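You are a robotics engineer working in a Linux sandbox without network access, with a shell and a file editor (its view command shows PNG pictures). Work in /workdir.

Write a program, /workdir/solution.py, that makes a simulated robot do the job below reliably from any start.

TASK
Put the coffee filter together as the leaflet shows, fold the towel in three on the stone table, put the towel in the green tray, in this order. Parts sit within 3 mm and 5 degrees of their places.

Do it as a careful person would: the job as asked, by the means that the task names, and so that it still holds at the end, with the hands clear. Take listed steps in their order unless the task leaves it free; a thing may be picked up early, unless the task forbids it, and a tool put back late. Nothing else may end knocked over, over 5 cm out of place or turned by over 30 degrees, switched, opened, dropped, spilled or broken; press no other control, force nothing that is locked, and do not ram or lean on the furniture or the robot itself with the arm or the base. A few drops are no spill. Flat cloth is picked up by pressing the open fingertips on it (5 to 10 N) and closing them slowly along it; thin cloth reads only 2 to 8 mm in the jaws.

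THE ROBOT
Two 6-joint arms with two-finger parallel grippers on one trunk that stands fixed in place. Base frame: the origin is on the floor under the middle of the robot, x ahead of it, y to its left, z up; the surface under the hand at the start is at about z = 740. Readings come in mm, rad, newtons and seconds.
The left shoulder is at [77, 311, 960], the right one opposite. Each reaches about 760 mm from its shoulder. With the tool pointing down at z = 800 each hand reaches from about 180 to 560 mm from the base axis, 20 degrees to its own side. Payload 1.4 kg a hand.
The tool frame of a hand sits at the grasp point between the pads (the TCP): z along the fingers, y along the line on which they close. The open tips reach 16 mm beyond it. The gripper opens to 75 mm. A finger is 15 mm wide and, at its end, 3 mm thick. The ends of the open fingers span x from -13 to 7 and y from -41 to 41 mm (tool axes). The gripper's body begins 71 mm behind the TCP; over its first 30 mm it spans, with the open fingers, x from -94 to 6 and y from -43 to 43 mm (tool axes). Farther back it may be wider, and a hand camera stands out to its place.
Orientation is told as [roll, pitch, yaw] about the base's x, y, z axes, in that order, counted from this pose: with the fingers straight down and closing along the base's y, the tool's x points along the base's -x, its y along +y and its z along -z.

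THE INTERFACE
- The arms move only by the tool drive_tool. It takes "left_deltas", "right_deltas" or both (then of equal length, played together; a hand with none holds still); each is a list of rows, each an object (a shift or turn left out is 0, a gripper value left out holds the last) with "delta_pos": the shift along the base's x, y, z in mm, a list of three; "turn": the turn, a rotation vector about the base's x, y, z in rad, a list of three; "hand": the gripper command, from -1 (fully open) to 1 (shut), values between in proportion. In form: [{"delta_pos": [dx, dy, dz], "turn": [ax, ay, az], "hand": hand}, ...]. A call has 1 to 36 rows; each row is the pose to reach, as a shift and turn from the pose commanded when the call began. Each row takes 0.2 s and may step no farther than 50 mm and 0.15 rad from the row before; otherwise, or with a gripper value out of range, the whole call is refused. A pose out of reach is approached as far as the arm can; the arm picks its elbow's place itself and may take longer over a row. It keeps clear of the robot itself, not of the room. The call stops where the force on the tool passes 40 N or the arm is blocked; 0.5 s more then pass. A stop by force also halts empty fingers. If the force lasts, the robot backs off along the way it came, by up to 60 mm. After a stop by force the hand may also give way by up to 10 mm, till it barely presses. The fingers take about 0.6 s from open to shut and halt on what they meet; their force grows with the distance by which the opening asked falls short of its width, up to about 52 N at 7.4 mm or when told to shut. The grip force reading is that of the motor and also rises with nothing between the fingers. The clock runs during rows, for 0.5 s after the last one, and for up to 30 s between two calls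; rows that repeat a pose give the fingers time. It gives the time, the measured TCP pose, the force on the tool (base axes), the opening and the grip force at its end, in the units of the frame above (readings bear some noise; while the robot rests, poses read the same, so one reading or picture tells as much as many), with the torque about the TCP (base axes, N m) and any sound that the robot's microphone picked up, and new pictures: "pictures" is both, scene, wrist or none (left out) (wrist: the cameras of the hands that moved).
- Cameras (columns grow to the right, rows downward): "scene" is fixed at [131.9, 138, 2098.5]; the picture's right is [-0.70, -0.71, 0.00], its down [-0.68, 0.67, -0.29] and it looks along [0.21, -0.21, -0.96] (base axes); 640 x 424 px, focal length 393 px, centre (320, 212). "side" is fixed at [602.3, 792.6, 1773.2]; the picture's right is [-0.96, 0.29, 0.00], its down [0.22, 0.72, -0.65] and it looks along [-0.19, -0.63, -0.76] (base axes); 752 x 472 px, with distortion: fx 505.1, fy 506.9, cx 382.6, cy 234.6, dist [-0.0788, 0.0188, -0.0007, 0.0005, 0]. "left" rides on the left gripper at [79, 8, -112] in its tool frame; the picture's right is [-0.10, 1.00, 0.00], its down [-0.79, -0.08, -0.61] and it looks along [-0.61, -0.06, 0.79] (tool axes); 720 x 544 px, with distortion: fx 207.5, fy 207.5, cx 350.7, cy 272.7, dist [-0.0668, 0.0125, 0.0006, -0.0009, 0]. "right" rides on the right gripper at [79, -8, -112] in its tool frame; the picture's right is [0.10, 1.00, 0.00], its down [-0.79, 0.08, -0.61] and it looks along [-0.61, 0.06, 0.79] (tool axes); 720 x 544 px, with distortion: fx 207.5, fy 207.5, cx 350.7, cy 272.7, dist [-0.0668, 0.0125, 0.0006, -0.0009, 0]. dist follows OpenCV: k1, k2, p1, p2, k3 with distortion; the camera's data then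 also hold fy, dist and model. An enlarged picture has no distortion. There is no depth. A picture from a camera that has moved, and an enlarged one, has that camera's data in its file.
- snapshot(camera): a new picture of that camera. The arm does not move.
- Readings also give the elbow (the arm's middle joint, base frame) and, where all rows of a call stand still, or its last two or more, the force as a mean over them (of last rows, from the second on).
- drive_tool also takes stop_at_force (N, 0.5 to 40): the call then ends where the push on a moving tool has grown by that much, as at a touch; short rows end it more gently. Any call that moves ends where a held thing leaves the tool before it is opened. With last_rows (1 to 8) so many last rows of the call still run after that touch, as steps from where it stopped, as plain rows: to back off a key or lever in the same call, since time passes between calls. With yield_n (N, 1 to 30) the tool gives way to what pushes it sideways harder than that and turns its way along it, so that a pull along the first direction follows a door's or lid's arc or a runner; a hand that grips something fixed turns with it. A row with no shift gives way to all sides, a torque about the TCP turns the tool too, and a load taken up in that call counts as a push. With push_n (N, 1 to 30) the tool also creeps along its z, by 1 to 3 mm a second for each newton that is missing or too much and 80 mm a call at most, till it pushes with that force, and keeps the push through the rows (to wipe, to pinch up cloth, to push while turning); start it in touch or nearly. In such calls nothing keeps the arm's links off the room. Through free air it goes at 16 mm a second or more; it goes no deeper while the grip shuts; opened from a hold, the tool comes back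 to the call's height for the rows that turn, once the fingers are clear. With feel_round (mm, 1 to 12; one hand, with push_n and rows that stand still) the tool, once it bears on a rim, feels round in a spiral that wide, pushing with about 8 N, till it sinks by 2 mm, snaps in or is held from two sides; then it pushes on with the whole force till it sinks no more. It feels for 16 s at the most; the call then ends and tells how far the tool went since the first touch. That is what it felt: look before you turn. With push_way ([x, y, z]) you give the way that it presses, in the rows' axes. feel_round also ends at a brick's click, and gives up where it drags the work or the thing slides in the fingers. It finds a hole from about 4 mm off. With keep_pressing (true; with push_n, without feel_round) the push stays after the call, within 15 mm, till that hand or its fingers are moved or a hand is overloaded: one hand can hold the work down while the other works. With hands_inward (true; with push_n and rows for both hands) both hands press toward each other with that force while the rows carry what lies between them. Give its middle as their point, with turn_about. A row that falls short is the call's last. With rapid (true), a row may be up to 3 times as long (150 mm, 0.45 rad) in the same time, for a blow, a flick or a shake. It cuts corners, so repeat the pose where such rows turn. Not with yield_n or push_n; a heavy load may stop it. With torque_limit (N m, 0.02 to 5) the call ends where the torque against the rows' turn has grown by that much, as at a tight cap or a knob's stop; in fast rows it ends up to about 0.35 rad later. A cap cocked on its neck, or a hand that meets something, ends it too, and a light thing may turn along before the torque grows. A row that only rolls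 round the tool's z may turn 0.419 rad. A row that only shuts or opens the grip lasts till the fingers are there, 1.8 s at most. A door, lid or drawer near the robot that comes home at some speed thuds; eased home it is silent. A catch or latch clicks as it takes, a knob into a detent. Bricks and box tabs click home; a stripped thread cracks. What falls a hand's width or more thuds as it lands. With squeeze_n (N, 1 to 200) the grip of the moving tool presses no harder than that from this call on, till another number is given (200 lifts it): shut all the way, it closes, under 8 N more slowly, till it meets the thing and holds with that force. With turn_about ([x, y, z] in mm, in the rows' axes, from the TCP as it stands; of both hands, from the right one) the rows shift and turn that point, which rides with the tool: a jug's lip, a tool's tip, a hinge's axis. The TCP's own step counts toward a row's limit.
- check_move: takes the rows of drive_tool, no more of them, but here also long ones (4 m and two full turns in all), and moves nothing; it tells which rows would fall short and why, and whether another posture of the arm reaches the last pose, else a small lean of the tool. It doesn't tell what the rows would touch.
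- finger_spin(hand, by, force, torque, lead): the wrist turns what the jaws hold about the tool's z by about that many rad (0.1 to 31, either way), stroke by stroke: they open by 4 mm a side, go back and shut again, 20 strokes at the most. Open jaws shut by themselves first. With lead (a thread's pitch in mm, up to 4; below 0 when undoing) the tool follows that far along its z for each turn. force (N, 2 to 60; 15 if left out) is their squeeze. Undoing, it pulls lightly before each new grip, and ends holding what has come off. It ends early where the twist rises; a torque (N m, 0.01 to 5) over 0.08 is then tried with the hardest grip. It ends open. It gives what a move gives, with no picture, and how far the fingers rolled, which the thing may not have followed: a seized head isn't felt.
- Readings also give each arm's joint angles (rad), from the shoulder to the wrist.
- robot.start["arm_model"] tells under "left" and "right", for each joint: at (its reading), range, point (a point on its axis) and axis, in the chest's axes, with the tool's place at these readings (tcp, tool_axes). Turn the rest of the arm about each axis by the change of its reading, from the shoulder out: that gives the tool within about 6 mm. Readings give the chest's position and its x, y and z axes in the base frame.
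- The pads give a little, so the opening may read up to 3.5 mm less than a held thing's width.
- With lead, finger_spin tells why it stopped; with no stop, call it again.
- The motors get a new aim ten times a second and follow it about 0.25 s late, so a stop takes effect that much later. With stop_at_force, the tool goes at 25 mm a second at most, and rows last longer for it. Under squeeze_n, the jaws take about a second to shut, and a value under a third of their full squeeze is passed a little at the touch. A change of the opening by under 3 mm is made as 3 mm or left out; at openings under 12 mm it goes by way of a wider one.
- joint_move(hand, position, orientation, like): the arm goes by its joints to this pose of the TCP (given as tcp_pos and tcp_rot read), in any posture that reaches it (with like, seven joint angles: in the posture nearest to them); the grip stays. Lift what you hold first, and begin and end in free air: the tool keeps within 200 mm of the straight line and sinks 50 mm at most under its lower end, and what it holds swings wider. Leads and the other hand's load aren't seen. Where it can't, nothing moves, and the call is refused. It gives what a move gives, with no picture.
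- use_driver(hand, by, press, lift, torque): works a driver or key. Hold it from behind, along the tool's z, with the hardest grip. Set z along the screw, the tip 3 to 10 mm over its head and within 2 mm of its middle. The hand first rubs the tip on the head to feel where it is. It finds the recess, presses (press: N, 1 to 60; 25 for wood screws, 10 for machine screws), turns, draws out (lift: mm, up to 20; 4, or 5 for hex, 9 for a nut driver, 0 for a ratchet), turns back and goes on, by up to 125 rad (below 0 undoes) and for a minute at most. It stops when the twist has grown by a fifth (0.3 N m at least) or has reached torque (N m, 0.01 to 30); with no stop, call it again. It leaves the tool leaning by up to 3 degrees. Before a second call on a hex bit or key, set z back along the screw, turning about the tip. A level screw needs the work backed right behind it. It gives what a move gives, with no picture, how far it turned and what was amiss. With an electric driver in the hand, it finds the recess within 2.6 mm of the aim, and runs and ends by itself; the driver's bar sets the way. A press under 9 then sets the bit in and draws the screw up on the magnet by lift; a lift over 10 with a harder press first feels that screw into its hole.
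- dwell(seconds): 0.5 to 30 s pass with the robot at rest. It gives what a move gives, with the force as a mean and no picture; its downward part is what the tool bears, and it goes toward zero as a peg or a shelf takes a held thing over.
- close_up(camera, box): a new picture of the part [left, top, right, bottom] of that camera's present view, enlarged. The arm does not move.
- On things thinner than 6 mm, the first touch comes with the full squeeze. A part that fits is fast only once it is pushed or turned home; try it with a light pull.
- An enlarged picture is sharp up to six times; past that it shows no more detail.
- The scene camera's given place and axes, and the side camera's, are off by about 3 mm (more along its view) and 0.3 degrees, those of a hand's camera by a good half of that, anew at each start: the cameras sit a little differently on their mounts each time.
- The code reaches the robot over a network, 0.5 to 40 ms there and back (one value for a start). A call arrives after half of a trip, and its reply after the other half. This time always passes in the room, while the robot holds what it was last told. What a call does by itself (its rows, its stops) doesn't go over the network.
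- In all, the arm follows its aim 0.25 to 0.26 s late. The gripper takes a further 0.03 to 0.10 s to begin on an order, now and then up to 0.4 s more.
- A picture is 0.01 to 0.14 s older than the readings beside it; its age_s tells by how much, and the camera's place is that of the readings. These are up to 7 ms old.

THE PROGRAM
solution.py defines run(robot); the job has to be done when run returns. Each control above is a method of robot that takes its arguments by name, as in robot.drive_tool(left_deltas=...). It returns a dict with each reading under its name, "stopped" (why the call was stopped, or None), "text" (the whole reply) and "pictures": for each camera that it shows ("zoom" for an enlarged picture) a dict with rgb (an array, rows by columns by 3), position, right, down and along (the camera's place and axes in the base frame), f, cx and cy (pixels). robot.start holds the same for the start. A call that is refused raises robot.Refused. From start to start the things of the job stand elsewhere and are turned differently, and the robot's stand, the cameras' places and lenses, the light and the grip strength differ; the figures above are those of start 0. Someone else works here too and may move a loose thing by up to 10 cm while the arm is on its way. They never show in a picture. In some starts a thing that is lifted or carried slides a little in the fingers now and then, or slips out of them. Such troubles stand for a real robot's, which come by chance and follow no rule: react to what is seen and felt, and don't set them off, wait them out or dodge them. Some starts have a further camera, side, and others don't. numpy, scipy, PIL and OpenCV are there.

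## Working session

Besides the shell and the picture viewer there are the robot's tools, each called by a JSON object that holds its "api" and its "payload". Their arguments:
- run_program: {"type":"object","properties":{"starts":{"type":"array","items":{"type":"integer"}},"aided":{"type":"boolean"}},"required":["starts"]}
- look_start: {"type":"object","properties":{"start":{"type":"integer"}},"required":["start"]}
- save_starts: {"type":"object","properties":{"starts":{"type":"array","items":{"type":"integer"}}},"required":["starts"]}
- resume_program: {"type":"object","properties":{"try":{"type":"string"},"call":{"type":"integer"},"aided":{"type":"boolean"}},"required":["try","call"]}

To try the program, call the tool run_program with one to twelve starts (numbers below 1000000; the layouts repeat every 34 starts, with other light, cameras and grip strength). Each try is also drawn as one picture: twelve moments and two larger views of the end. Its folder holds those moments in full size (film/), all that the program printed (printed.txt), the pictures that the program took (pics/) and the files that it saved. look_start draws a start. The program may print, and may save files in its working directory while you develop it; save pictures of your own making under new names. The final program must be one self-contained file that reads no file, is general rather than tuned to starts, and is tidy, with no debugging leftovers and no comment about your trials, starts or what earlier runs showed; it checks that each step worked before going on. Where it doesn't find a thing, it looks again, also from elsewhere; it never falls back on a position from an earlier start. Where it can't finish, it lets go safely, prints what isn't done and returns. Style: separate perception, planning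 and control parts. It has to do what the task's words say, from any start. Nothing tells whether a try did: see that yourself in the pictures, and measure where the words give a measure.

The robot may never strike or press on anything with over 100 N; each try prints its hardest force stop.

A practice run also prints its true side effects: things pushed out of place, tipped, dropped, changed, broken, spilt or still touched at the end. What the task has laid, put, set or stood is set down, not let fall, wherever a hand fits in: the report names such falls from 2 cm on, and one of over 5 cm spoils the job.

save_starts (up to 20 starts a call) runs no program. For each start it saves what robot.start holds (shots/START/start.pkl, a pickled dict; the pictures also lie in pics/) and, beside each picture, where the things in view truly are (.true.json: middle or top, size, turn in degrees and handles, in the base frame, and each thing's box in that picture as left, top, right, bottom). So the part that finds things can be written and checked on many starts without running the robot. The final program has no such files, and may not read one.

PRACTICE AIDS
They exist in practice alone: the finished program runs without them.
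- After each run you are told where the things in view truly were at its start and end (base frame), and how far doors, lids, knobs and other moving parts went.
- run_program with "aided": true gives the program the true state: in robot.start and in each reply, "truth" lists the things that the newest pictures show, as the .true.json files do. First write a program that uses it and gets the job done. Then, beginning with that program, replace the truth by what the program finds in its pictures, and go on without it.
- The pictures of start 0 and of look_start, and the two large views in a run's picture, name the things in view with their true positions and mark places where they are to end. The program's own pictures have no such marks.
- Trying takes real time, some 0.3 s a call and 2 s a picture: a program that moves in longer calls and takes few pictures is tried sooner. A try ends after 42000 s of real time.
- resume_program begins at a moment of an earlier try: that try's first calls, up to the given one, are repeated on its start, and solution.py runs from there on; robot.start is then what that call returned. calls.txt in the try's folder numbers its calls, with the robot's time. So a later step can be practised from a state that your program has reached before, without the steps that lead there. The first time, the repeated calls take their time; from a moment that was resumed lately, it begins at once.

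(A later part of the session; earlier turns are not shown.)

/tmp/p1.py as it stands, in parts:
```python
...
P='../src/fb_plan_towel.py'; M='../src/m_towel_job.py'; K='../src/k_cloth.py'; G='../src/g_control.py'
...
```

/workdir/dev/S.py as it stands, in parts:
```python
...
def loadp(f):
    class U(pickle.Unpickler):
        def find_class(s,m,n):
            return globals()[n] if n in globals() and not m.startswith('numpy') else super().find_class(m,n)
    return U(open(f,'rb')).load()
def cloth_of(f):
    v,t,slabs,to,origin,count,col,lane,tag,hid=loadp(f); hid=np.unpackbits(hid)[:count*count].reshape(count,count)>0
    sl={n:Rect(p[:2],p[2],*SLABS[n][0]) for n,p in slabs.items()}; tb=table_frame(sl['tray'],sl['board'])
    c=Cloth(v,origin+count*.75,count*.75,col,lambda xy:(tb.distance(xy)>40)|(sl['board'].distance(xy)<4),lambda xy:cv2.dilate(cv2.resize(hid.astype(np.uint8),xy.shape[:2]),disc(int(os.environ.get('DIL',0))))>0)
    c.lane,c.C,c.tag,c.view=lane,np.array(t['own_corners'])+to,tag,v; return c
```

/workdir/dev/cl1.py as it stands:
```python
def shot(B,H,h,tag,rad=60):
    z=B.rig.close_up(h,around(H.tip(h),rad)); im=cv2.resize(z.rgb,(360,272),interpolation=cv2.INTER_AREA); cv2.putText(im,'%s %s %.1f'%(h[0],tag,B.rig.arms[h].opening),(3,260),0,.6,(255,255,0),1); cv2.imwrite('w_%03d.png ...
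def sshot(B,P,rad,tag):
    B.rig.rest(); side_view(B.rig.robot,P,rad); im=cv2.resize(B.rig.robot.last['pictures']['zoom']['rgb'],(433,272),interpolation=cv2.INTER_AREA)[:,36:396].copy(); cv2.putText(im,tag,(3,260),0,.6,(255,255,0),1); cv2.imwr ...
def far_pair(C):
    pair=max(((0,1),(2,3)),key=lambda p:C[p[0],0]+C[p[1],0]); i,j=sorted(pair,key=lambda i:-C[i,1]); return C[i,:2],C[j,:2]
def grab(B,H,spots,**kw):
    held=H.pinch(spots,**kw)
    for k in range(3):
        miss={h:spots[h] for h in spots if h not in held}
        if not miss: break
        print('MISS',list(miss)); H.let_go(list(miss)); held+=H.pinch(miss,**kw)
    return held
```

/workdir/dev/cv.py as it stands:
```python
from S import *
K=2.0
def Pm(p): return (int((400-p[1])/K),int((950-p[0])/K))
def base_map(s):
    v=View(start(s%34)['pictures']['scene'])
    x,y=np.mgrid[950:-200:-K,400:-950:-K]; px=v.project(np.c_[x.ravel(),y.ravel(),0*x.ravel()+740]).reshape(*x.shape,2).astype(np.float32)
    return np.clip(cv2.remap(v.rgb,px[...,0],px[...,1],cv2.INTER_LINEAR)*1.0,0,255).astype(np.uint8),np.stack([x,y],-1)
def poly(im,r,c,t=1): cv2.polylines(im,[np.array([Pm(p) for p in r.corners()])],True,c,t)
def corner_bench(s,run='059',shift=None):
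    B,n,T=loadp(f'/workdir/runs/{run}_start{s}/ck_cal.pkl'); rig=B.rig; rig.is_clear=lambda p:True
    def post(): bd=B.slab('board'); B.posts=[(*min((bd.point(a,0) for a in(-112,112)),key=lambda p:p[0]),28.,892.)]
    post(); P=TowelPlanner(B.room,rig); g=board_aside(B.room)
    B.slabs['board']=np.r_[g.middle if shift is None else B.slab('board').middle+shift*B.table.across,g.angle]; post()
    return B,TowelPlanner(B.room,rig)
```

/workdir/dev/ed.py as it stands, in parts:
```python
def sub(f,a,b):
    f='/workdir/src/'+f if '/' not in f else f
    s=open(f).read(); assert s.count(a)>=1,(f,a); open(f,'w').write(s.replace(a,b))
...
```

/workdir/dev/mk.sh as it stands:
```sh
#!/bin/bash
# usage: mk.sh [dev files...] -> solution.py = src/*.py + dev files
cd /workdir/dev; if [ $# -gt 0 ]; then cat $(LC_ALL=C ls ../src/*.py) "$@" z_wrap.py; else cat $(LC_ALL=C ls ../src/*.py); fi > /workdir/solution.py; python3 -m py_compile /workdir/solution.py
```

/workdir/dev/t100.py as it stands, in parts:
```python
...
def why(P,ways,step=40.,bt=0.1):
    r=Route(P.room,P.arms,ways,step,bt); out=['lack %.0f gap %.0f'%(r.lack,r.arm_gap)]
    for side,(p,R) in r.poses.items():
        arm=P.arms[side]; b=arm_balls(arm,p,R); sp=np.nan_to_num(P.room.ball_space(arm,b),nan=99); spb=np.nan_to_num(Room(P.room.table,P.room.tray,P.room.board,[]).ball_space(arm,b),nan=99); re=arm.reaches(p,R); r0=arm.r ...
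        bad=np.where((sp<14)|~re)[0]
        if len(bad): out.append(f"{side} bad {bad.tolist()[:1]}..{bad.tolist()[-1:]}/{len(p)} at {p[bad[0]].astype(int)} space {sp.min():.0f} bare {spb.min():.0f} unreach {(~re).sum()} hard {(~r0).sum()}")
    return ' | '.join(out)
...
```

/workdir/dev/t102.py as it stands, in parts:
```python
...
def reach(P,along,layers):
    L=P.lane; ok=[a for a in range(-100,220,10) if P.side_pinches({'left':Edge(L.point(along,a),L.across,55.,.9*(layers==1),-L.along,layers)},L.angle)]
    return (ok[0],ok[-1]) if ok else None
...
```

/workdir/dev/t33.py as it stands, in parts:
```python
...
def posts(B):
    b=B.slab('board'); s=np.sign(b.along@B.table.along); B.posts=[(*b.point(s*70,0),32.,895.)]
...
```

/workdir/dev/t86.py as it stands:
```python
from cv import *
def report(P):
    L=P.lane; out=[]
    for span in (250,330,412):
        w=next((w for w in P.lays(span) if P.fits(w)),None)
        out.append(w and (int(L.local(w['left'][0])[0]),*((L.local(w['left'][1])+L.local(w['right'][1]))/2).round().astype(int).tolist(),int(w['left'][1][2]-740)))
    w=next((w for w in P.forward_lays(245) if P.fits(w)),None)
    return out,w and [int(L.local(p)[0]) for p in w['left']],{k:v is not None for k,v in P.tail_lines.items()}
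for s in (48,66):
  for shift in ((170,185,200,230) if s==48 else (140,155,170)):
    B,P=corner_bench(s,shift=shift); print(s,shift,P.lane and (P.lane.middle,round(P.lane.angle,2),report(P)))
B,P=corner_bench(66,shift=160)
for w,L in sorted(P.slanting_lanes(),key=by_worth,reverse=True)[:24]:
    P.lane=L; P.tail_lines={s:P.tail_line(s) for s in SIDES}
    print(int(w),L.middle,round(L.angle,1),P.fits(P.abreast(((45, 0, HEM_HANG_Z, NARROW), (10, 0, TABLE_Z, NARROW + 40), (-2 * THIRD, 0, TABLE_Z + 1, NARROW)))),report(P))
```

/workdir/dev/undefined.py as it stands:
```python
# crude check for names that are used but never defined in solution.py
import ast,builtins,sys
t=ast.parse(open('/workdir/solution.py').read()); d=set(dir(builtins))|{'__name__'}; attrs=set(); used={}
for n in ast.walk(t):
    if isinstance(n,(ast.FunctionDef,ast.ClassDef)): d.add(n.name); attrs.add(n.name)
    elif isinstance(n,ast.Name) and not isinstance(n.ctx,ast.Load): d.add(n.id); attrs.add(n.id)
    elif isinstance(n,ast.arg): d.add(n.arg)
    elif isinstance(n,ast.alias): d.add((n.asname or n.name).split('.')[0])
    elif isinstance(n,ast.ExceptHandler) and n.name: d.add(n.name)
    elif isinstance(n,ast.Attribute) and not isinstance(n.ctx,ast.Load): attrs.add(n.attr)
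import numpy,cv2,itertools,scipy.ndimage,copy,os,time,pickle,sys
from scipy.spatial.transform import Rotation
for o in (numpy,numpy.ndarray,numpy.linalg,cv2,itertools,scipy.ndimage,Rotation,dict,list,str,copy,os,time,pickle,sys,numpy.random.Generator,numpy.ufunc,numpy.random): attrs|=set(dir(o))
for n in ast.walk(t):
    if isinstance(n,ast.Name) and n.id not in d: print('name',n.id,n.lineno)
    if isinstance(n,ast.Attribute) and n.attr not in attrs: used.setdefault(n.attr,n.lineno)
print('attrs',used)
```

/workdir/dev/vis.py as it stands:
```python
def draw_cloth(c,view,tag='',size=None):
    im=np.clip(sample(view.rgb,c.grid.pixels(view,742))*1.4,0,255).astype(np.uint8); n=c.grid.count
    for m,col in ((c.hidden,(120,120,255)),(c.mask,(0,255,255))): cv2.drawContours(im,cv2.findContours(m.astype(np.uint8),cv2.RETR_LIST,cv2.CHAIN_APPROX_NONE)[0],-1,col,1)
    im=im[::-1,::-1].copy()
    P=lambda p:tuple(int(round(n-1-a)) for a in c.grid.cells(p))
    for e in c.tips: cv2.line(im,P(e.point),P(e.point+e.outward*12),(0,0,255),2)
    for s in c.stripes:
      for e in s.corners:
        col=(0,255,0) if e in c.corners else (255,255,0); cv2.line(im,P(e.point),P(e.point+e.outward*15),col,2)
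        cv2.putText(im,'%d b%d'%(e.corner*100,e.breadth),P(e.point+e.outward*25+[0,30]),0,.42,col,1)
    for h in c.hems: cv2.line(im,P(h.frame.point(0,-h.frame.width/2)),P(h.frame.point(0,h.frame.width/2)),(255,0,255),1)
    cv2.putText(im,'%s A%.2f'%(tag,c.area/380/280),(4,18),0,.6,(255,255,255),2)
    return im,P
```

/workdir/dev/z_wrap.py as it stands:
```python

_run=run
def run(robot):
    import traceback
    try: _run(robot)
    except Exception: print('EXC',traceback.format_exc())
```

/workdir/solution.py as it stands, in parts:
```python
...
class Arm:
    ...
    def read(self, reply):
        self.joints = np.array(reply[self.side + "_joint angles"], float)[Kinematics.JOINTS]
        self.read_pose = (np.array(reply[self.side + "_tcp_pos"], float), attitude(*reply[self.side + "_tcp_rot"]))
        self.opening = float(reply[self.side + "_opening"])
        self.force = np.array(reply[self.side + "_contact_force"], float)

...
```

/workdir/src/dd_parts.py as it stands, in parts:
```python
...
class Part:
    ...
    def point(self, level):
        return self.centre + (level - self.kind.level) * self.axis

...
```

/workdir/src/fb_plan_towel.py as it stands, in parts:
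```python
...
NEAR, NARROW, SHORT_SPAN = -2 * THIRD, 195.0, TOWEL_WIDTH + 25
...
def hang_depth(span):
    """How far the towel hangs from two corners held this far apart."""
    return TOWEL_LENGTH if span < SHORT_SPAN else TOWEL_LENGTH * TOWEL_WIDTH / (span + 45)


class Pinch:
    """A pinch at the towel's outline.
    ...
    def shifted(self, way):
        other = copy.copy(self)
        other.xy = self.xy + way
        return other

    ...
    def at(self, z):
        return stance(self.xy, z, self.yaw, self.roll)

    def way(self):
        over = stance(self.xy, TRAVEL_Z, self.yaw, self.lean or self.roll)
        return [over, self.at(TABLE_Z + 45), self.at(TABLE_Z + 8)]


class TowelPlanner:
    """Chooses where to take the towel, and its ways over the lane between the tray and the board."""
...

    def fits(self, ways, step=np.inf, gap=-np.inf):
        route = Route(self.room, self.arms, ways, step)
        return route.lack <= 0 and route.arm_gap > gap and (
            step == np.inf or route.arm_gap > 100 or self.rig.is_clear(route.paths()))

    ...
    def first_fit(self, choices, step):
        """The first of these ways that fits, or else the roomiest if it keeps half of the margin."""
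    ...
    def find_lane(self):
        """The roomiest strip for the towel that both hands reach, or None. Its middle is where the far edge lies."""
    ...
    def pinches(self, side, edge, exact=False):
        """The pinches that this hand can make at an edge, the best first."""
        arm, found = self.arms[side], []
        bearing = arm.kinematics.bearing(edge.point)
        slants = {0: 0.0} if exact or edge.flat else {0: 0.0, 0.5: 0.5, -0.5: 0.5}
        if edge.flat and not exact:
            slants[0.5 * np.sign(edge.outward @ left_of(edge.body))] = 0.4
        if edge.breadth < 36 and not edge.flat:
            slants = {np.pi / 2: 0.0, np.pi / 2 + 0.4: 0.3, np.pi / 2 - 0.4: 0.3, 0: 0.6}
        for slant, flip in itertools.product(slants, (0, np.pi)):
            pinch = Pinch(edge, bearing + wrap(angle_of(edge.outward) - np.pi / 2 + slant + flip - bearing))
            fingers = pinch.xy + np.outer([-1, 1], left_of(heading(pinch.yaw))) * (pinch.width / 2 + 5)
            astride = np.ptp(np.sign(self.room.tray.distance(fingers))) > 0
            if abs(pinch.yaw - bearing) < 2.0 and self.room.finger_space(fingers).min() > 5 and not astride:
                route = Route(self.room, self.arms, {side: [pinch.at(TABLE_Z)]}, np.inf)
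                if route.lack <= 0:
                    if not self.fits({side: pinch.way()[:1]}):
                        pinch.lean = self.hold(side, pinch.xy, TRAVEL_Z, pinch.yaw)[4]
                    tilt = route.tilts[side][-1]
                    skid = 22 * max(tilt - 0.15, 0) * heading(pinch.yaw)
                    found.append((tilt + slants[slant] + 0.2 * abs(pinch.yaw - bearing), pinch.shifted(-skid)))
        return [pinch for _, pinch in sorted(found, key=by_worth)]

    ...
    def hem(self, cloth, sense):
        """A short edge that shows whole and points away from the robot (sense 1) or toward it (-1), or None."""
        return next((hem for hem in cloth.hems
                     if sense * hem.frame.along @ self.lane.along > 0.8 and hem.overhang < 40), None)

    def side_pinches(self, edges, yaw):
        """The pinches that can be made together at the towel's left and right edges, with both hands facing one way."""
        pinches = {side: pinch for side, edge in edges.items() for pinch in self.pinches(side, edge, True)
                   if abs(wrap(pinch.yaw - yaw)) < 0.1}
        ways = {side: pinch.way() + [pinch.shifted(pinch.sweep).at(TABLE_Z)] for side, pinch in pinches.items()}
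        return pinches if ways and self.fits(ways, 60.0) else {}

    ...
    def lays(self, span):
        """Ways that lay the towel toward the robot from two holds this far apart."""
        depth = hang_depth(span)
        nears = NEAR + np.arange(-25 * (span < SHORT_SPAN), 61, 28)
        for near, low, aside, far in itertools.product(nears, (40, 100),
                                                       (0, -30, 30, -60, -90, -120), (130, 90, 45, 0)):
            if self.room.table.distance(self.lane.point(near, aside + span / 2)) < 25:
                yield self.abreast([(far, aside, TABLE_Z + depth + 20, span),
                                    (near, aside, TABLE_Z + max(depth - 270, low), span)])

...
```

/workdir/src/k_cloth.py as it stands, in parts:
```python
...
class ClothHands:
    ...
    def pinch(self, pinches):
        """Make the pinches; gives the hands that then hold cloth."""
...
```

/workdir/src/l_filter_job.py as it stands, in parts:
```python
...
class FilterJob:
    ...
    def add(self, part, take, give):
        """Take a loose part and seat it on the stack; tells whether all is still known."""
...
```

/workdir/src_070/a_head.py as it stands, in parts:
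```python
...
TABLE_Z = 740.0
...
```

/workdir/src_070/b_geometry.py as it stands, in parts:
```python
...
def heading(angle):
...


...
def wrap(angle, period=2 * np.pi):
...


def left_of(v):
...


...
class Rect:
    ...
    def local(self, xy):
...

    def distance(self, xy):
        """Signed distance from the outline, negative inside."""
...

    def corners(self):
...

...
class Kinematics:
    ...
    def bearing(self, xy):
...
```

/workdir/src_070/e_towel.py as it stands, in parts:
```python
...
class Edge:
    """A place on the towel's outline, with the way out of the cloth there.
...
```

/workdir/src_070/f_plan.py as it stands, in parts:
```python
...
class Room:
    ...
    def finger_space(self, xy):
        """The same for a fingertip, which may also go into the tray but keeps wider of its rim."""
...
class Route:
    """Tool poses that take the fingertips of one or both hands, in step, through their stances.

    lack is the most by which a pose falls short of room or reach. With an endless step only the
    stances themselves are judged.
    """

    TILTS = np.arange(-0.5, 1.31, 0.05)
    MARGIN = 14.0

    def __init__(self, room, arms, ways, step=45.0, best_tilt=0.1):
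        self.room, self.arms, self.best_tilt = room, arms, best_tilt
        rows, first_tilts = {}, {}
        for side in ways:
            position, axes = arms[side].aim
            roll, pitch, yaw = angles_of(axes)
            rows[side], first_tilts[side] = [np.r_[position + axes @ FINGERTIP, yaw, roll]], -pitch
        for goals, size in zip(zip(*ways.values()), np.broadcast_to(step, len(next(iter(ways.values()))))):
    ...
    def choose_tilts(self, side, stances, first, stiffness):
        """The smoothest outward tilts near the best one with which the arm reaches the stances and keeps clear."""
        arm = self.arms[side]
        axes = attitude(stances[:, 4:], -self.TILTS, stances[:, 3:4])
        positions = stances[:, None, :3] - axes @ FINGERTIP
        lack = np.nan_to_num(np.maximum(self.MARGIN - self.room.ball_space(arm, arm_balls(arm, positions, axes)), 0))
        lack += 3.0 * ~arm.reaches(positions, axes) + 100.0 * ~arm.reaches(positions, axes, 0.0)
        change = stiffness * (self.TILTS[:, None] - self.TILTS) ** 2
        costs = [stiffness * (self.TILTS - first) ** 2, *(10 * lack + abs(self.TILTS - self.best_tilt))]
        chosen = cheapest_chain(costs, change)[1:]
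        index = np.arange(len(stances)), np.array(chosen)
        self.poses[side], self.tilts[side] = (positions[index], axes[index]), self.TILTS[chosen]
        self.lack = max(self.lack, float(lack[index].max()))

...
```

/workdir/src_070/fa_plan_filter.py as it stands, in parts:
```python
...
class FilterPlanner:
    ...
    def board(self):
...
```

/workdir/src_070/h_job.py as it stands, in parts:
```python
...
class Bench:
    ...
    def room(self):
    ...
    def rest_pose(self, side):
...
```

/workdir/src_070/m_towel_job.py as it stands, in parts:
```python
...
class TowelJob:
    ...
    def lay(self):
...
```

```bash
cd /workdir/dev; cat > t110.py <<'E'
from t100 import *
def parked(J):
    for side,arm in J.rig.arms.items(): arm.aim=J.bench.rest_pose(side)
for s in map(int,sys.argv[2:]):
    run=sys.argv[1]; d=f'/workdir/runs/{run}_start{s}'
    fs=sorted(glob.glob(d+'/trouble_*.pkl'))
    if fs: J=loadp(fs[0])
    else:
        fs=sorted(glob.glob(d+'/ck_f_*.pkl'))
        if not fs: continue
        J=loadp(fs[0])[0]
    J.rig.is_clear=lambda p:True; P=J.planner; parked(J); L=P.lane
    print('==',s,L.middle,L.angle)
    for f in sorted(glob.glob(d+'/look_*.pkl'),key=lambda f:int(f[:-4].split('_')[-1])):
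        if loadp(f)[8]!='surv': continue
        c=cloth_of(f); hem=P.hem(c,1)
        if not hem:
            if c.hems: print(f[-12:],'hems',[(round(wrap(h.frame.angle-L.angle),2),int(h.overhang)) for h in c.hems])
            continue
        pin=P.side_pinches(hem.corners,hem.frame.angle)
        print(f[-12:],'skew %.2f flaw %d'%(wrap(hem.frame.angle-L.angle),hem.flaw),{k:L.local(e.point).astype(int).tolist() for k,e in hem.corners.items()},list(pin))
        for side,e in hem.corners.items():
            if side in pin: continue
            b=P.arms[side].kinematics.bearing(e.point); p=Pinch(e,b+wrap(hem.frame.angle-b))
            fingers = p.xy + np.outer([-1, 1], left_of(heading(p.yaw))) * (p.width / 2 + 5)
            print('     ',side,'turn %.2f'%(p.yaw-b),'fspace %d'%P.room.finger_space(fingers).min(),'table %d'%P.room.table.distance(fingers).max(),why(P,{side:[p.at(TABLE_Z)]},np.inf),'||',why(P,{side:p.way()},60.))
E
python3 t110.py 070 338 372 406 440 218 320
```

```text
== 372 [ 520. -120.] 0.7000000000000001
look_374.pkl hems [(-1.62, 42)]
ook_1178.pkl skew -0.01 flaw 22 {'right': [-5, -135], 'left': [-2, 130]} ['right', 'left']
== 406 [ 520. -120.] 0.7000000000000001
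look_724.pkl skew 0.18 flaw 3 {'right': [-24, -177], 'left': [-72, 97]} []
      right turn 0.83 fspace 136 table -166 lack 0 gap 552 || lack 0 gap 469
      left turn 1.74 fspace 63 table -31 lack 0 gap 232 || lack 103 gap 196 | left bad [7]..[9]/13 at [386 -47 960] space 58 bare 58 unreach 3 hard 1
look_884.pkl skew -0.07 flaw 45 {'right': [-100, -138], 'left': [-81, 114]} ['right', 'left']
look_913.pkl skew 0.31 flaw 2 {'right': [18, -90], 'left': [-67, 171]} ['right']
      left turn 1.85 fspace -10 table 42 lack 0 gap 250 || lack 0 gap 185
look_923.pkl skew 0.13 flaw 31 {'right': [-13, -99], 'left': [-37, 154]} ['right', 'left']
look_963.pkl skew 0.02 flaw 27 {'right': [-52, -182], 'left': [-62, 81]} ['right']
      left turn 1.56 fspace 80 table -48 lack 103 gap 234 | left bad [0]..[0]/1 at [ 425 -112  755] space 99 bare 99 unreach 1 hard 1 || lack 103 gap 168 | left bad [7]..[12]/13 at [398 -63 959] space 60 bare 60 unreach 6 hard 6
look_973.pkl hems [(0.24, 81)]
ook_1120.pkl skew 0.13 flaw 18 {'right': [-43, -161], 'left': [-78, 94]} []
      right turn 0.78 fspace 156 table -181 lack 0 gap 538 || lack 0 gap 470
      left turn 1.69 fspace 66 table -34 lack 0 gap 227 || lack 103 gap 160 | left bad [7]..[10]/13 at [381 -55 959] space 58 bare 58 unreach 4 hard 3
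== 440 [ 520. -120.] 0.7000000000000001
look_488.pkl hems [(-1.07, 2)]
ook_1006.pkl skew 0.08 flaw 21 {'right': [-42, -237], 'left': [-66, 24]} ['right']
      left turn 1.63 fspace 137 table -105 lack 103 gap 235 | left bad [0]..[0]/1 at [ 460 -158  755] space 99 bare 99 unreach 1 hard 1 || lack 103 gap 170 | left bad [7]..[13]/14 at [404 -60 966] space 61 bare 61 unreach 7 hard 7
== 218 [ 480. -220.] 0.0
look_318.pkl hems [(-0.94, 18)]
look_408.pkl skew -0.01 flaw 1 {'left': [0, 122], 'right': [-3, -155]} ['left', 'right']
look_468.pkl hems [(-0.08, 91)]
ook_1041.pkl skew 0.18 flaw 13 {'right': [-31, -64], 'left': [-77, 196]} ['right', 'left']
ook_1077.pkl skew -0.18 flaw 20 {'left': [-129, 148], 'right': [-183, -138]} ['left', 'right']
ook_1148.pkl skew 0.05 flaw 18 {'right': [-24, -101], 'left': [-38, 169]} ['right', 'left']
== 320 [ 480. -220.] 0.0
look_795.pkl skew 0.01 flaw 22 {'right': [-52, -144], 'left': [-55, 121]} ['right', 'left']
ook_1009.pkl skew 0.01 flaw 25 {'right': [-66, -143], 'left': [-65, 116]} ['right', 'left']
```

```bash
cd /workdir/dev; cat > t111.py <<'E'
from t100 import *
d='/workdir/runs/070_start406'
J=loadp(sorted(glob.glob(d+'/trouble_*.pkl'))[0]); J.rig.is_clear=lambda p:True; P=J.planner; L=P.lane
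for side,arm in J.rig.arms.items(): arm.aim=J.bench.rest_pose(side)
for n in (724,1120):
    c=cloth_of(f'{d}/look_{n}.pkl'); hem=P.hem(c,1); yaw=hem.frame.angle
    pinches = {side: pinch for side, edge in hem.corners.items() for pinch in P.pinches(side, edge, True) if abs(wrap(pinch.yaw - yaw)) < 0.1}
    ways = {side: pinch.way() + [pinch.shifted(pinch.sweep).at(TABLE_Z)] for side, pinch in pinches.items()}
    print(n,{k:np.array(v) for k,v in ways.items()},why(P,ways,60.))
# map of left pinch feasibility
for skew in (-0.15,0,0.15,0.3):
    print('skew',skew)
    for across in range(180,39,-20):
        row=''
        for along in range(-140,61,20):
            e=Edge(L.point(along,across),left_of(heading(L.angle+skew)),55.,0.9,-heading(L.angle+skew))
            row+=' X' if P.side_pinches({'left':e},L.angle+skew) else ' o' if P.pinches('left',e,True) else ' .'
        print('%4d'%across,row)
print('board',L.local(P.room.board.corners()),'stack',L.local(np.array(P.room.posts[0][:2])),'table',L.local(P.room.table.corners()),'tray',L.local(P.room.tray.corners()))
for span in (230,260,340,400):
    w=P.first_fit(P.lays(span),np.inf); print(span,{k:np.c_[L.local(np.array(v)[:,:2]),np.array(v)[:,2:]].round(2).tolist() for k,v in w.items()})
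E
python3 t111.py
```

```text
724 {'right': array([[ 607.47, -265.2 ,  935.  ,    0.88,    0.06],
       [ 607.47, -265.2 ,  785.  ,    0.88,    0.06],
       [ 607.47, -265.2 ,  748.  ,    0.88,    0.06],
       [ 593.57, -253.76,  740.  ,    0.88,    0.06]]), 'left': array([[ 413.25,  -94.28,  935.  ,    0.88,   -0.65],
       [ 413.25,  -94.28,  785.  ,    0.88,   -0.06],
       [ 413.25,  -94.28,  748.  ,    0.88,   -0.06],
       [ 427.15, -105.72,  740.  ,    0.88,   -0.06]])} lack 3 gap 80 | left bad [14]..[14]/15 at [ 423 -108  755] space 58 bare 58 unreach 1 hard 0
1120 {'right': array([[ 578.1 , -261.99,  935.  ,    0.83,    0.06],
       [ 578.1 , -261.99,  785.  ,    0.83,    0.06],
       [ 578.1 , -261.99,  748.  ,    0.83,    0.06],
       [ 578.1 , -261.99,  740.  ,    0.83,    0.06]]), 'left': array([[ 410.25, -100.37,  935.  ,    0.83,   -0.65],
       [ 410.25, -100.37,  785.  ,    0.83,   -0.06],
       [ 410.25, -100.37,  748.  ,    0.83,   -0.06],
       [ 423.54, -112.52,  740.  ,    0.83,   -0.06]])} lack 3 gap 71 | left bad [14]..[14]/15 at [ 420 -114  755] space 58 bare 58 unreach 1 hard 0
skew -0.15
 180  . . . . . . . . . . .
 160  . . . . . . . . X X X
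 140  X X X X X X X X X X X
 120  X X X X X X X X X X X
 100  o o o X X X X X X X X
  80  . . . o o o o o X X X
  60  . . . . . . . . . . .
  40  . . . . . . . . . . .
skew 0
 180  . . . . . . . . . . .
 160  . . . . . . . . . . X
 140  X X X X X X X X X X X
 120  X X X X X X X X X X X
 100  o o o o o o o o o o X
  80  . . . . . . . . . . .
  60  . . . . . . . . . . .
  40  . . . . . . . . . . .
skew 0.15
 180  . . . . . . . . . . .
 160  . . . . . . . . . . .
 140  X X X X X X X X X X X
 120  X X X X X X X X X X X
 100  X X X X o o o o o o .
  80  o o o o . . . . . . .
  60  . . . . . . . . . . .
  40  . . . . . . . . . . .
skew 0.3
 180  . . . . . . . . . . .
 160  . . . . . . . . . . .
 140  X X X X X X X X X X X
 120  X X X X X X X X X X o
 100  X X X X X X X o o . .
  80  X X X X o o o . . . .
  60  o o o o . . . . . . .
  40  . . . . . . . . . . .
board [[ 117.52  156.46]
 [ 111.19 -143.48]
 [ 241.16 -146.22]
 [ 247.49  153.71]] stack [191.89 101.17] table [[-787.82  125.01]
 [-775.36 -374.84]
 [ 293.74 -348.18]
 [ 281.28  151.67]] tray [[-669.16   84.46]
 [-568.76 -240.37]
 [-396.79 -187.22]
 [-497.19  137.62]]
230 {'left': [[90.0, 85.0, 1140.0, 0.7, -0.8], [-278.33, 85.0, 850.0, 0.7, -0.58]], 'right': [[90.0, -145.0, 1140.0, 0.7, 0.0], [-278.33, -145.0, 850.0, 0.7, 0.0]]}
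260 {'left': [[90.0, 130.0, 1140.0, 0.7, -0.8], [-278.33, 130.0, 850.0, 0.7, -0.58]], 'right': [[90.0, -130.0, 1140.0, 0.7, 0.0], [-278.33, -130.0, 850.0, 0.7, 0.0]]}
340 {'left': [[130.0, 140.0, 1036.36, 0.7, -0.71], [-253.33, 140.0, 780.0, 0.7, -0.52]], 'right': [[130.0, -200.0, 1036.36, 0.7, -0.14], [-253.33, -200.0, 780.0, 0.7, -0.1]]}
400 {'left': [[130.0, 140.0, 999.1, 0.7, -0.68], [-253.33, 140.0, 780.0, 0.7, -0.52]], 'right': [[130.0, -260.0, 999.1, 0.7, -0.41], [-253.33, -260.0, 780.0, 0.7, -0.31]]}
```

```bash
cd /workdir/dev; cat t103.py | cut -c1-220; cat > t112.py <<'E'
from t100 import *
seen=set()
for f in sorted(glob.glob('/workdir/runs/0[567]*_start*/ck_filter.pkl'),reverse=True)+sorted(glob.glob('/workdir/runs/070_start*/trouble_*.pkl'))+sorted(glob.glob('/workdir/runs/070_start[23][128][068]/ck_f_*.pkl')):
    s=int(f.split('start')[1].split('/')[0]); k=(s%34,'filter' in f, s if s%34 in(14,32) else 0)
    if k in seen or (s%34 in (14,32) and 'filter' in f): continue
    seen.add(k)
    try: B=loadp(f)
    except Exception as e: print(f,e); continue
    B=B[0] if isinstance(B,tuple) else B; B=getattr(B,'bench',B); B.rig.is_clear=lambda p:True
    for side,arm in B.rig.arms.items(): arm.aim=B.rest_pose(side)
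    P=TowelPlanner.__new__(TowelPlanner); P.room,P.rig,P.arms,P.missed=B.room,B.rig,B.rig.arms,[]; P.lane=L=P.find_lane()
    if not L: continue
    out=[]
    for span in (200,230,260):
        try: w=P.first_fit(P.lays(span),np.inf)
        except Failure: out.append(None); continue
        m=L.local((np.array(w['left'])+np.array(w['right']))[:,:2]/2); out.append((int(round(m[0,0])),int(round(m[1,0])),int(round(m[1,1]))))
    print(s%34,s,L.middle.astype(int),round(L.angle,2),out,flush=True)
E
timeout 560 python3 t112.py
```

```text
import sys
OLD=len(sys.argv)>1
src=open('S.py').read()
exec(src.replace('/workdir/src/','/workdir/src_069/') if OLD else src)
exec(open('t86.py').read().split('for s in (48')[0].split('\n',1)[1])
seen={}
for f in sorted(glob.glob('/workdir/runs/0[56]*_start*/ck_filter.pkl'),reverse=True):
    s=int(f.split('_start')[1].split('/')[0].split('_')[0])
    if s%34 in seen or s%34 in (14,32): continue
    try: B=loadp(f)[0]; B.rig.is_clear=lambda p:True; P=TowelPlanner(B.room,B.rig)
    except Exception as e: continue
    seen[s%34]=(P.lane and (P.lane.middle.round().tolist(),round(P.lane.angle,2),report(P)[:2],[v and np.round(v).tolist() for v in P.tail_lines.values()]))
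for k in sorted(seen): print(k,seen[k])
for s,n in ((252,458),(286,426),(304,426),(372,450),(406,958)):
    J=loadp(f'/workdir/runs/069_start{s}/trouble_{n}.pkl'); B=J.bench; J.rig.is_clear=lambda p:True
    for k,a in J.rig.arms.items(): a.aim=B.rest_pose(k)
    t0=time.time(); P=TowelPlanner(B.room,B.rig); print(s,P.lane.middle.round().tolist(),round(P.lane.angle,2),report(P)[:2],[v and np.round(v).tolist() for v in P.tail_lines.values()],round(time.time()-t0))
13 285 [564  24] 0.02 [(90, -278, 0), (90, -278, 0), (90, -278, 0)]
11 283 [529 -80] -0.02 [(90, -278, 0), (90, -278, 0), (90, -278, 0)]
4 276 [563 -11] -0.06 [(90, -278, 0), (90, -278, 0), (90, -278, 0)]
9 281 [578 -40] 0.02 [(45, -278, 0), (90, -278, 0), (90, -278, 0)]
7 279 [559  99] 0.03 [(45, -278, 0), (45, -278, 0), (45, -278, 0)]
5 277 [ 561 -102] 0.07 [(45, -278, 0), (45, -278, 0), (90, -278, 0)]
31 269 [555 -51] -0.05 [(90, -278, 0), (90, -278, 0), (90, -278, 0)]
29 267 [530 -79] -0.03 [(90, -278, 0), (90, -278, 0), (90, -278, 0)]
27 265 [564 -48] 0.01 [(90, -278, 0), (90, -278, 0), (90, -278, 0)]
12 250 [492  33] -0.05 [(130, -278, 0), (130, -278, 0), (130, -278, 0)]
10 248 [524 -69] 0.02 [(90, -278, 0), (130, -278, 0), (130, -278, 0)]
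8 246 [578 -29] 0.03 [(90, -278, 0), (90, -278, 0), (90, -278, 0)]
6 244 [566   4] -0.02 [(90, -278, 0), (90, -278, 0), (130, -278, 0)]
2 240 [547 -47] -0.04 [(90, -278, 0), (90, -278, 0), (90, -278, 0)]
0 238 [500 -83] -0.04 [(130, -278, 0), (130, -278, 0), (130, -278, 0)]
3 173 [561 -35] 0.01 [(90, -278, 0), (90, -278, 0), (90, -278, 0)]
33 169 [509  74] -0.04 [(130, -278, 0), (130, -278, 0), (130, -278, 0)]
30 166 [573  18] -0.01 [(90, -278, 0), (90, -278, 0), (90, -278, 0)]
28 164 [562   2] 0.01 [(90, -278, 0), (130, -278, 0), (130, -278, 0)]
26 162 [552 -45] -0.09 [(90, -278, 0), (90, -278, 0), (90, -278, 0)]
25 161 [549 -66] 0.02 [(90, -278, 0), (90, -278, 0), (90, -278, 0)]
24 160 [525   0] 0.01 [(130, -278, 0), (130, -278, 0), (130, -278, 0)]
32 372 [ 520 -120] 0.7 [(90, -278, -30), (90, -278, -30), (90, -278, 0)]
32 406 [ 520 -120] 0.7 [(90, -278, -30), (90, -278, -30), (90, -278, 0)]
32 440 [ 520 -120] 0.7 [(90, -278, -30), (90, -278, -30), (90, -278, 0)]
14 218 [ 480 -220] 0.0 [(90, -278, 0), (90, -278, 0), (90, -278, 0)]
14 286 [ 460 -180] 0.0 [(130, -250, 0), (130, -250, 0), (130, -250, 0)]
14 320 [ 480 -220] 0.0 [(90, -278, 0), (90, -278, 0), (90, -278, 0)]
```

```bash
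cd /workdir/dev; cat > /tmp/p.py <<'E'
from ed import *
sub('fb_plan_towel.py','''        """Ways that lay the towel toward the robot from two holds this far apart."""
        depth = hang_depth(span)
        nears = NEAR + np.arange(-25 * (span < SHORT_SPAN), 61, 28)
        for near, low, aside, far in itertools.product(nears, (40, 100),
                                                       (0, -30, 30, -60, -90, -120), (130, 90, 45, 0)):
''','''        """Ways that lay the towel toward the robot from two holds this far apart; a hem keeps to the lane's middle."""
        depth, short, asides = hang_depth(span), span < SHORT_SPAN, (0, -30, 30, -60, -90, -120)
        lays = itertools.product(NEAR + np.arange(-25 * short, 61, 28), (40, 100), asides, (130, 90, 45, 0))
        for near, low, aside, far in sorted(lays, key=lambda lay: short * abs(lay[2])):
''')
sub('fb_plan_towel.py','''    def fits(self, ways, step=np.inf, gap=-np.inf):
        route = Route(self.room, self.arms, ways, step)
        return route.lack <= 0 and''','''    def fits(self, ways, step=np.inf, gap=-np.inf, lack=0.0):
        route = Route(self.room, self.arms, ways, step)
        return route.lack <= lack and''')
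sub('fb_plan_towel.py','''                if route.lack <= 0:
                    if not self.fits({side: pinch.way()[:1]}):''','''                if route.lack <= Route.STRAIN * exact:
                    if not self.fits({side: pinch.way()[:1]}):''')
sub('fb_plan_towel.py','''        return pinches if ways and self.fits(ways, 60.0) else {}''','''        return pinches if ways and self.fits(ways, 60.0, lack=Route.STRAIN) else {}''')
sub('f_plan.py','''    lack is the most by which a pose falls short of room or reach. With an endless step only the
    stances themselves are judged.
''','''    lack is the most by which a pose falls short of room or reach; a joint near the end of its range counts
    as STRAIN. With an endless step only the stances themselves are judged.
''')
sub('f_plan.py','    MARGIN = 14.0\n','    MARGIN, STRAIN = 14.0, 3.0\n')
sub('f_plan.py','lack += 3.0 * ~arm.reaches','lack += self.STRAIN * ~arm.reaches')
E
PYTHONPATH=.:$PYTHONPATH python3 /tmp/p.py; python3 t111.py | tail -42
```

```text
  40  . . . . . . . . . . .
skew 0
 180  . . . . . . . . . . .
 160  . . . . . . . . . . X
 140  X X X X X X X X X X X
 120  X X X X X X X X X X X
 100  X X X X X X X X X X X
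  80  o o o o o o o o o o o
  60  . . . . . . . . . . .
  40  . . . . . . . . . . .
skew 0.15
 180  . . . . . . . . . . .
 160  . . . . . . . . . . .
 140  X X X X X X X X X X X
 120  X X X X X X X X X X X
 100  X X X X X X o o o o o
  80  o o o o o o . . . . .
  60  o . . . . . . . . . .
  40  . . . . . . . . . . .
skew 0.3
 180  . . . . . . . . . . .
 160  . . . . . . . . . . .
 140  X X X X X X X X X X X
 120  X X X X X X X X X X X
 100  X X X X X X X X o o o
  80  X X X X X o o o . . .
  60  X X o o o . . . . . .
  40  o . . . . . . . . . .
board [[ 117.52  156.46]
 [ 111.19 -143.48]
 [ 241.16 -146.22]
 [ 247.49  153.71]] stack [191.89 101.17] table [[-787.82  125.01]
 [-775.36 -374.84]
 [ 293.74 -348.18]
 [ 281.28  151.67]] tray [[-669.16   84.46]
 [-568.76 -240.37]
 [-396.79 -187.22]
 [-497.19  137.62]]
230 {'left': [[90.0, 115.0, 1140.0, 0.7, -0.8], [-250.33, 115.0, 850.0, 0.7, -0.58]], 'right': [[90.0, -115.0, 1140.0, 0.7, 0.0], [-250.33, -115.0, 850.0, 0.7, 0.0]]}
260 {'left': [[90.0, 130.0, 1140.0, 0.7, -0.8], [-278.33, 130.0, 850.0, 0.7, -0.58]], 'right': [[90.0, -130.0, 1140.0, 0.7, 0.0], [-278.33, -130.0, 850.0, 0.7, 0.0]]}
340 {'left': [[130.0, 140.0, 1036.36, 0.7, -0.71], [-253.33, 140.0, 780.0, 0.7, -0.52]], 'right': [[130.0, -200.0, 1036.36, 0.7, -0.14], [-253.33, -200.0, 780.0, 0.7, -0.1]]}
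400 {'left': [[130.0, 140.0, 999.1, 0.7, -0.68], [-253.33, 140.0, 780.0, 0.7, -0.52]], 'right': [[130.0, -260.0, 999.1, 0.7, -0.41], [-253.33, -260.0, 780.0, 0.7, -0.31]]}
```

```bash
cd /workdir/dev && ./mk.sh && python3 undefined.py; awk 'length>120{print FILENAME": "FNR}' ../src/*.py; wc -l ../solution.py; ls ../runs | tail -5; diff -r ../src ../src_058 | wc -l
```

```text
attrs {'Refused': 1960, 'dwell': 1903, 'drive_tool': 1959, 'check_move': 2029, 'snapshot': 2048}
3205 ../solution.py
070_start338
070_start372
070_start406
070_start440
071_start320
974
```

```bash
cd /workdir/dev && ./mk.sh harness.py cl0.py cl1.py fl.py tw.py e20.py && python3 undefined.py; cat e20.py; python3 -c "import ast;ast.parse(open('../solution.py').read())"
```

```text
name draw_cloth 3349
attrs {'co_name': 3436, 'ModuleType': 3214, 'f_code': 3436, 'mid': 3249, 'snapshot': 3290, 'dwell': 1903, 'drive_tool': 1959, 'format_exc': 3473, 'check_move': 2029, 'extract_tb': 3395}
_FI,_TI,_job=FilterJob.__init__,TowelJob.__init__,run
def dev_fi(self,B): checkpoint(B,B.rig,'cal'); _FI(self,B); FD['J']=self
def dev_ti(self,B):
    note(FD['J'],'END'); B.park(); checkpoint(B,B.rig,'filter'); DEV['limit']=B.rig.robot.t+LIMIT; DEV['t0']=B.rig.robot.t; DEV['J']=self; _TI(self,B)
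FilterJob.__init__,TowelJob.__init__=dev_fi,dev_ti
_fpd=FilterJob.put_down
def dev_fpd(self):
    if sys.exc_info()[1]: print('FILTERFAIL',sys.exc_info()[1])
    _fpd(self)
FilterJob.put_down=dev_fpd
LIMIT=1600
def run(robot):
    spy=Spy(robot); _job(spy); print('DONE t%d towel %d'%(spy.t,spy.t-DEV.get('t0',0)))
```

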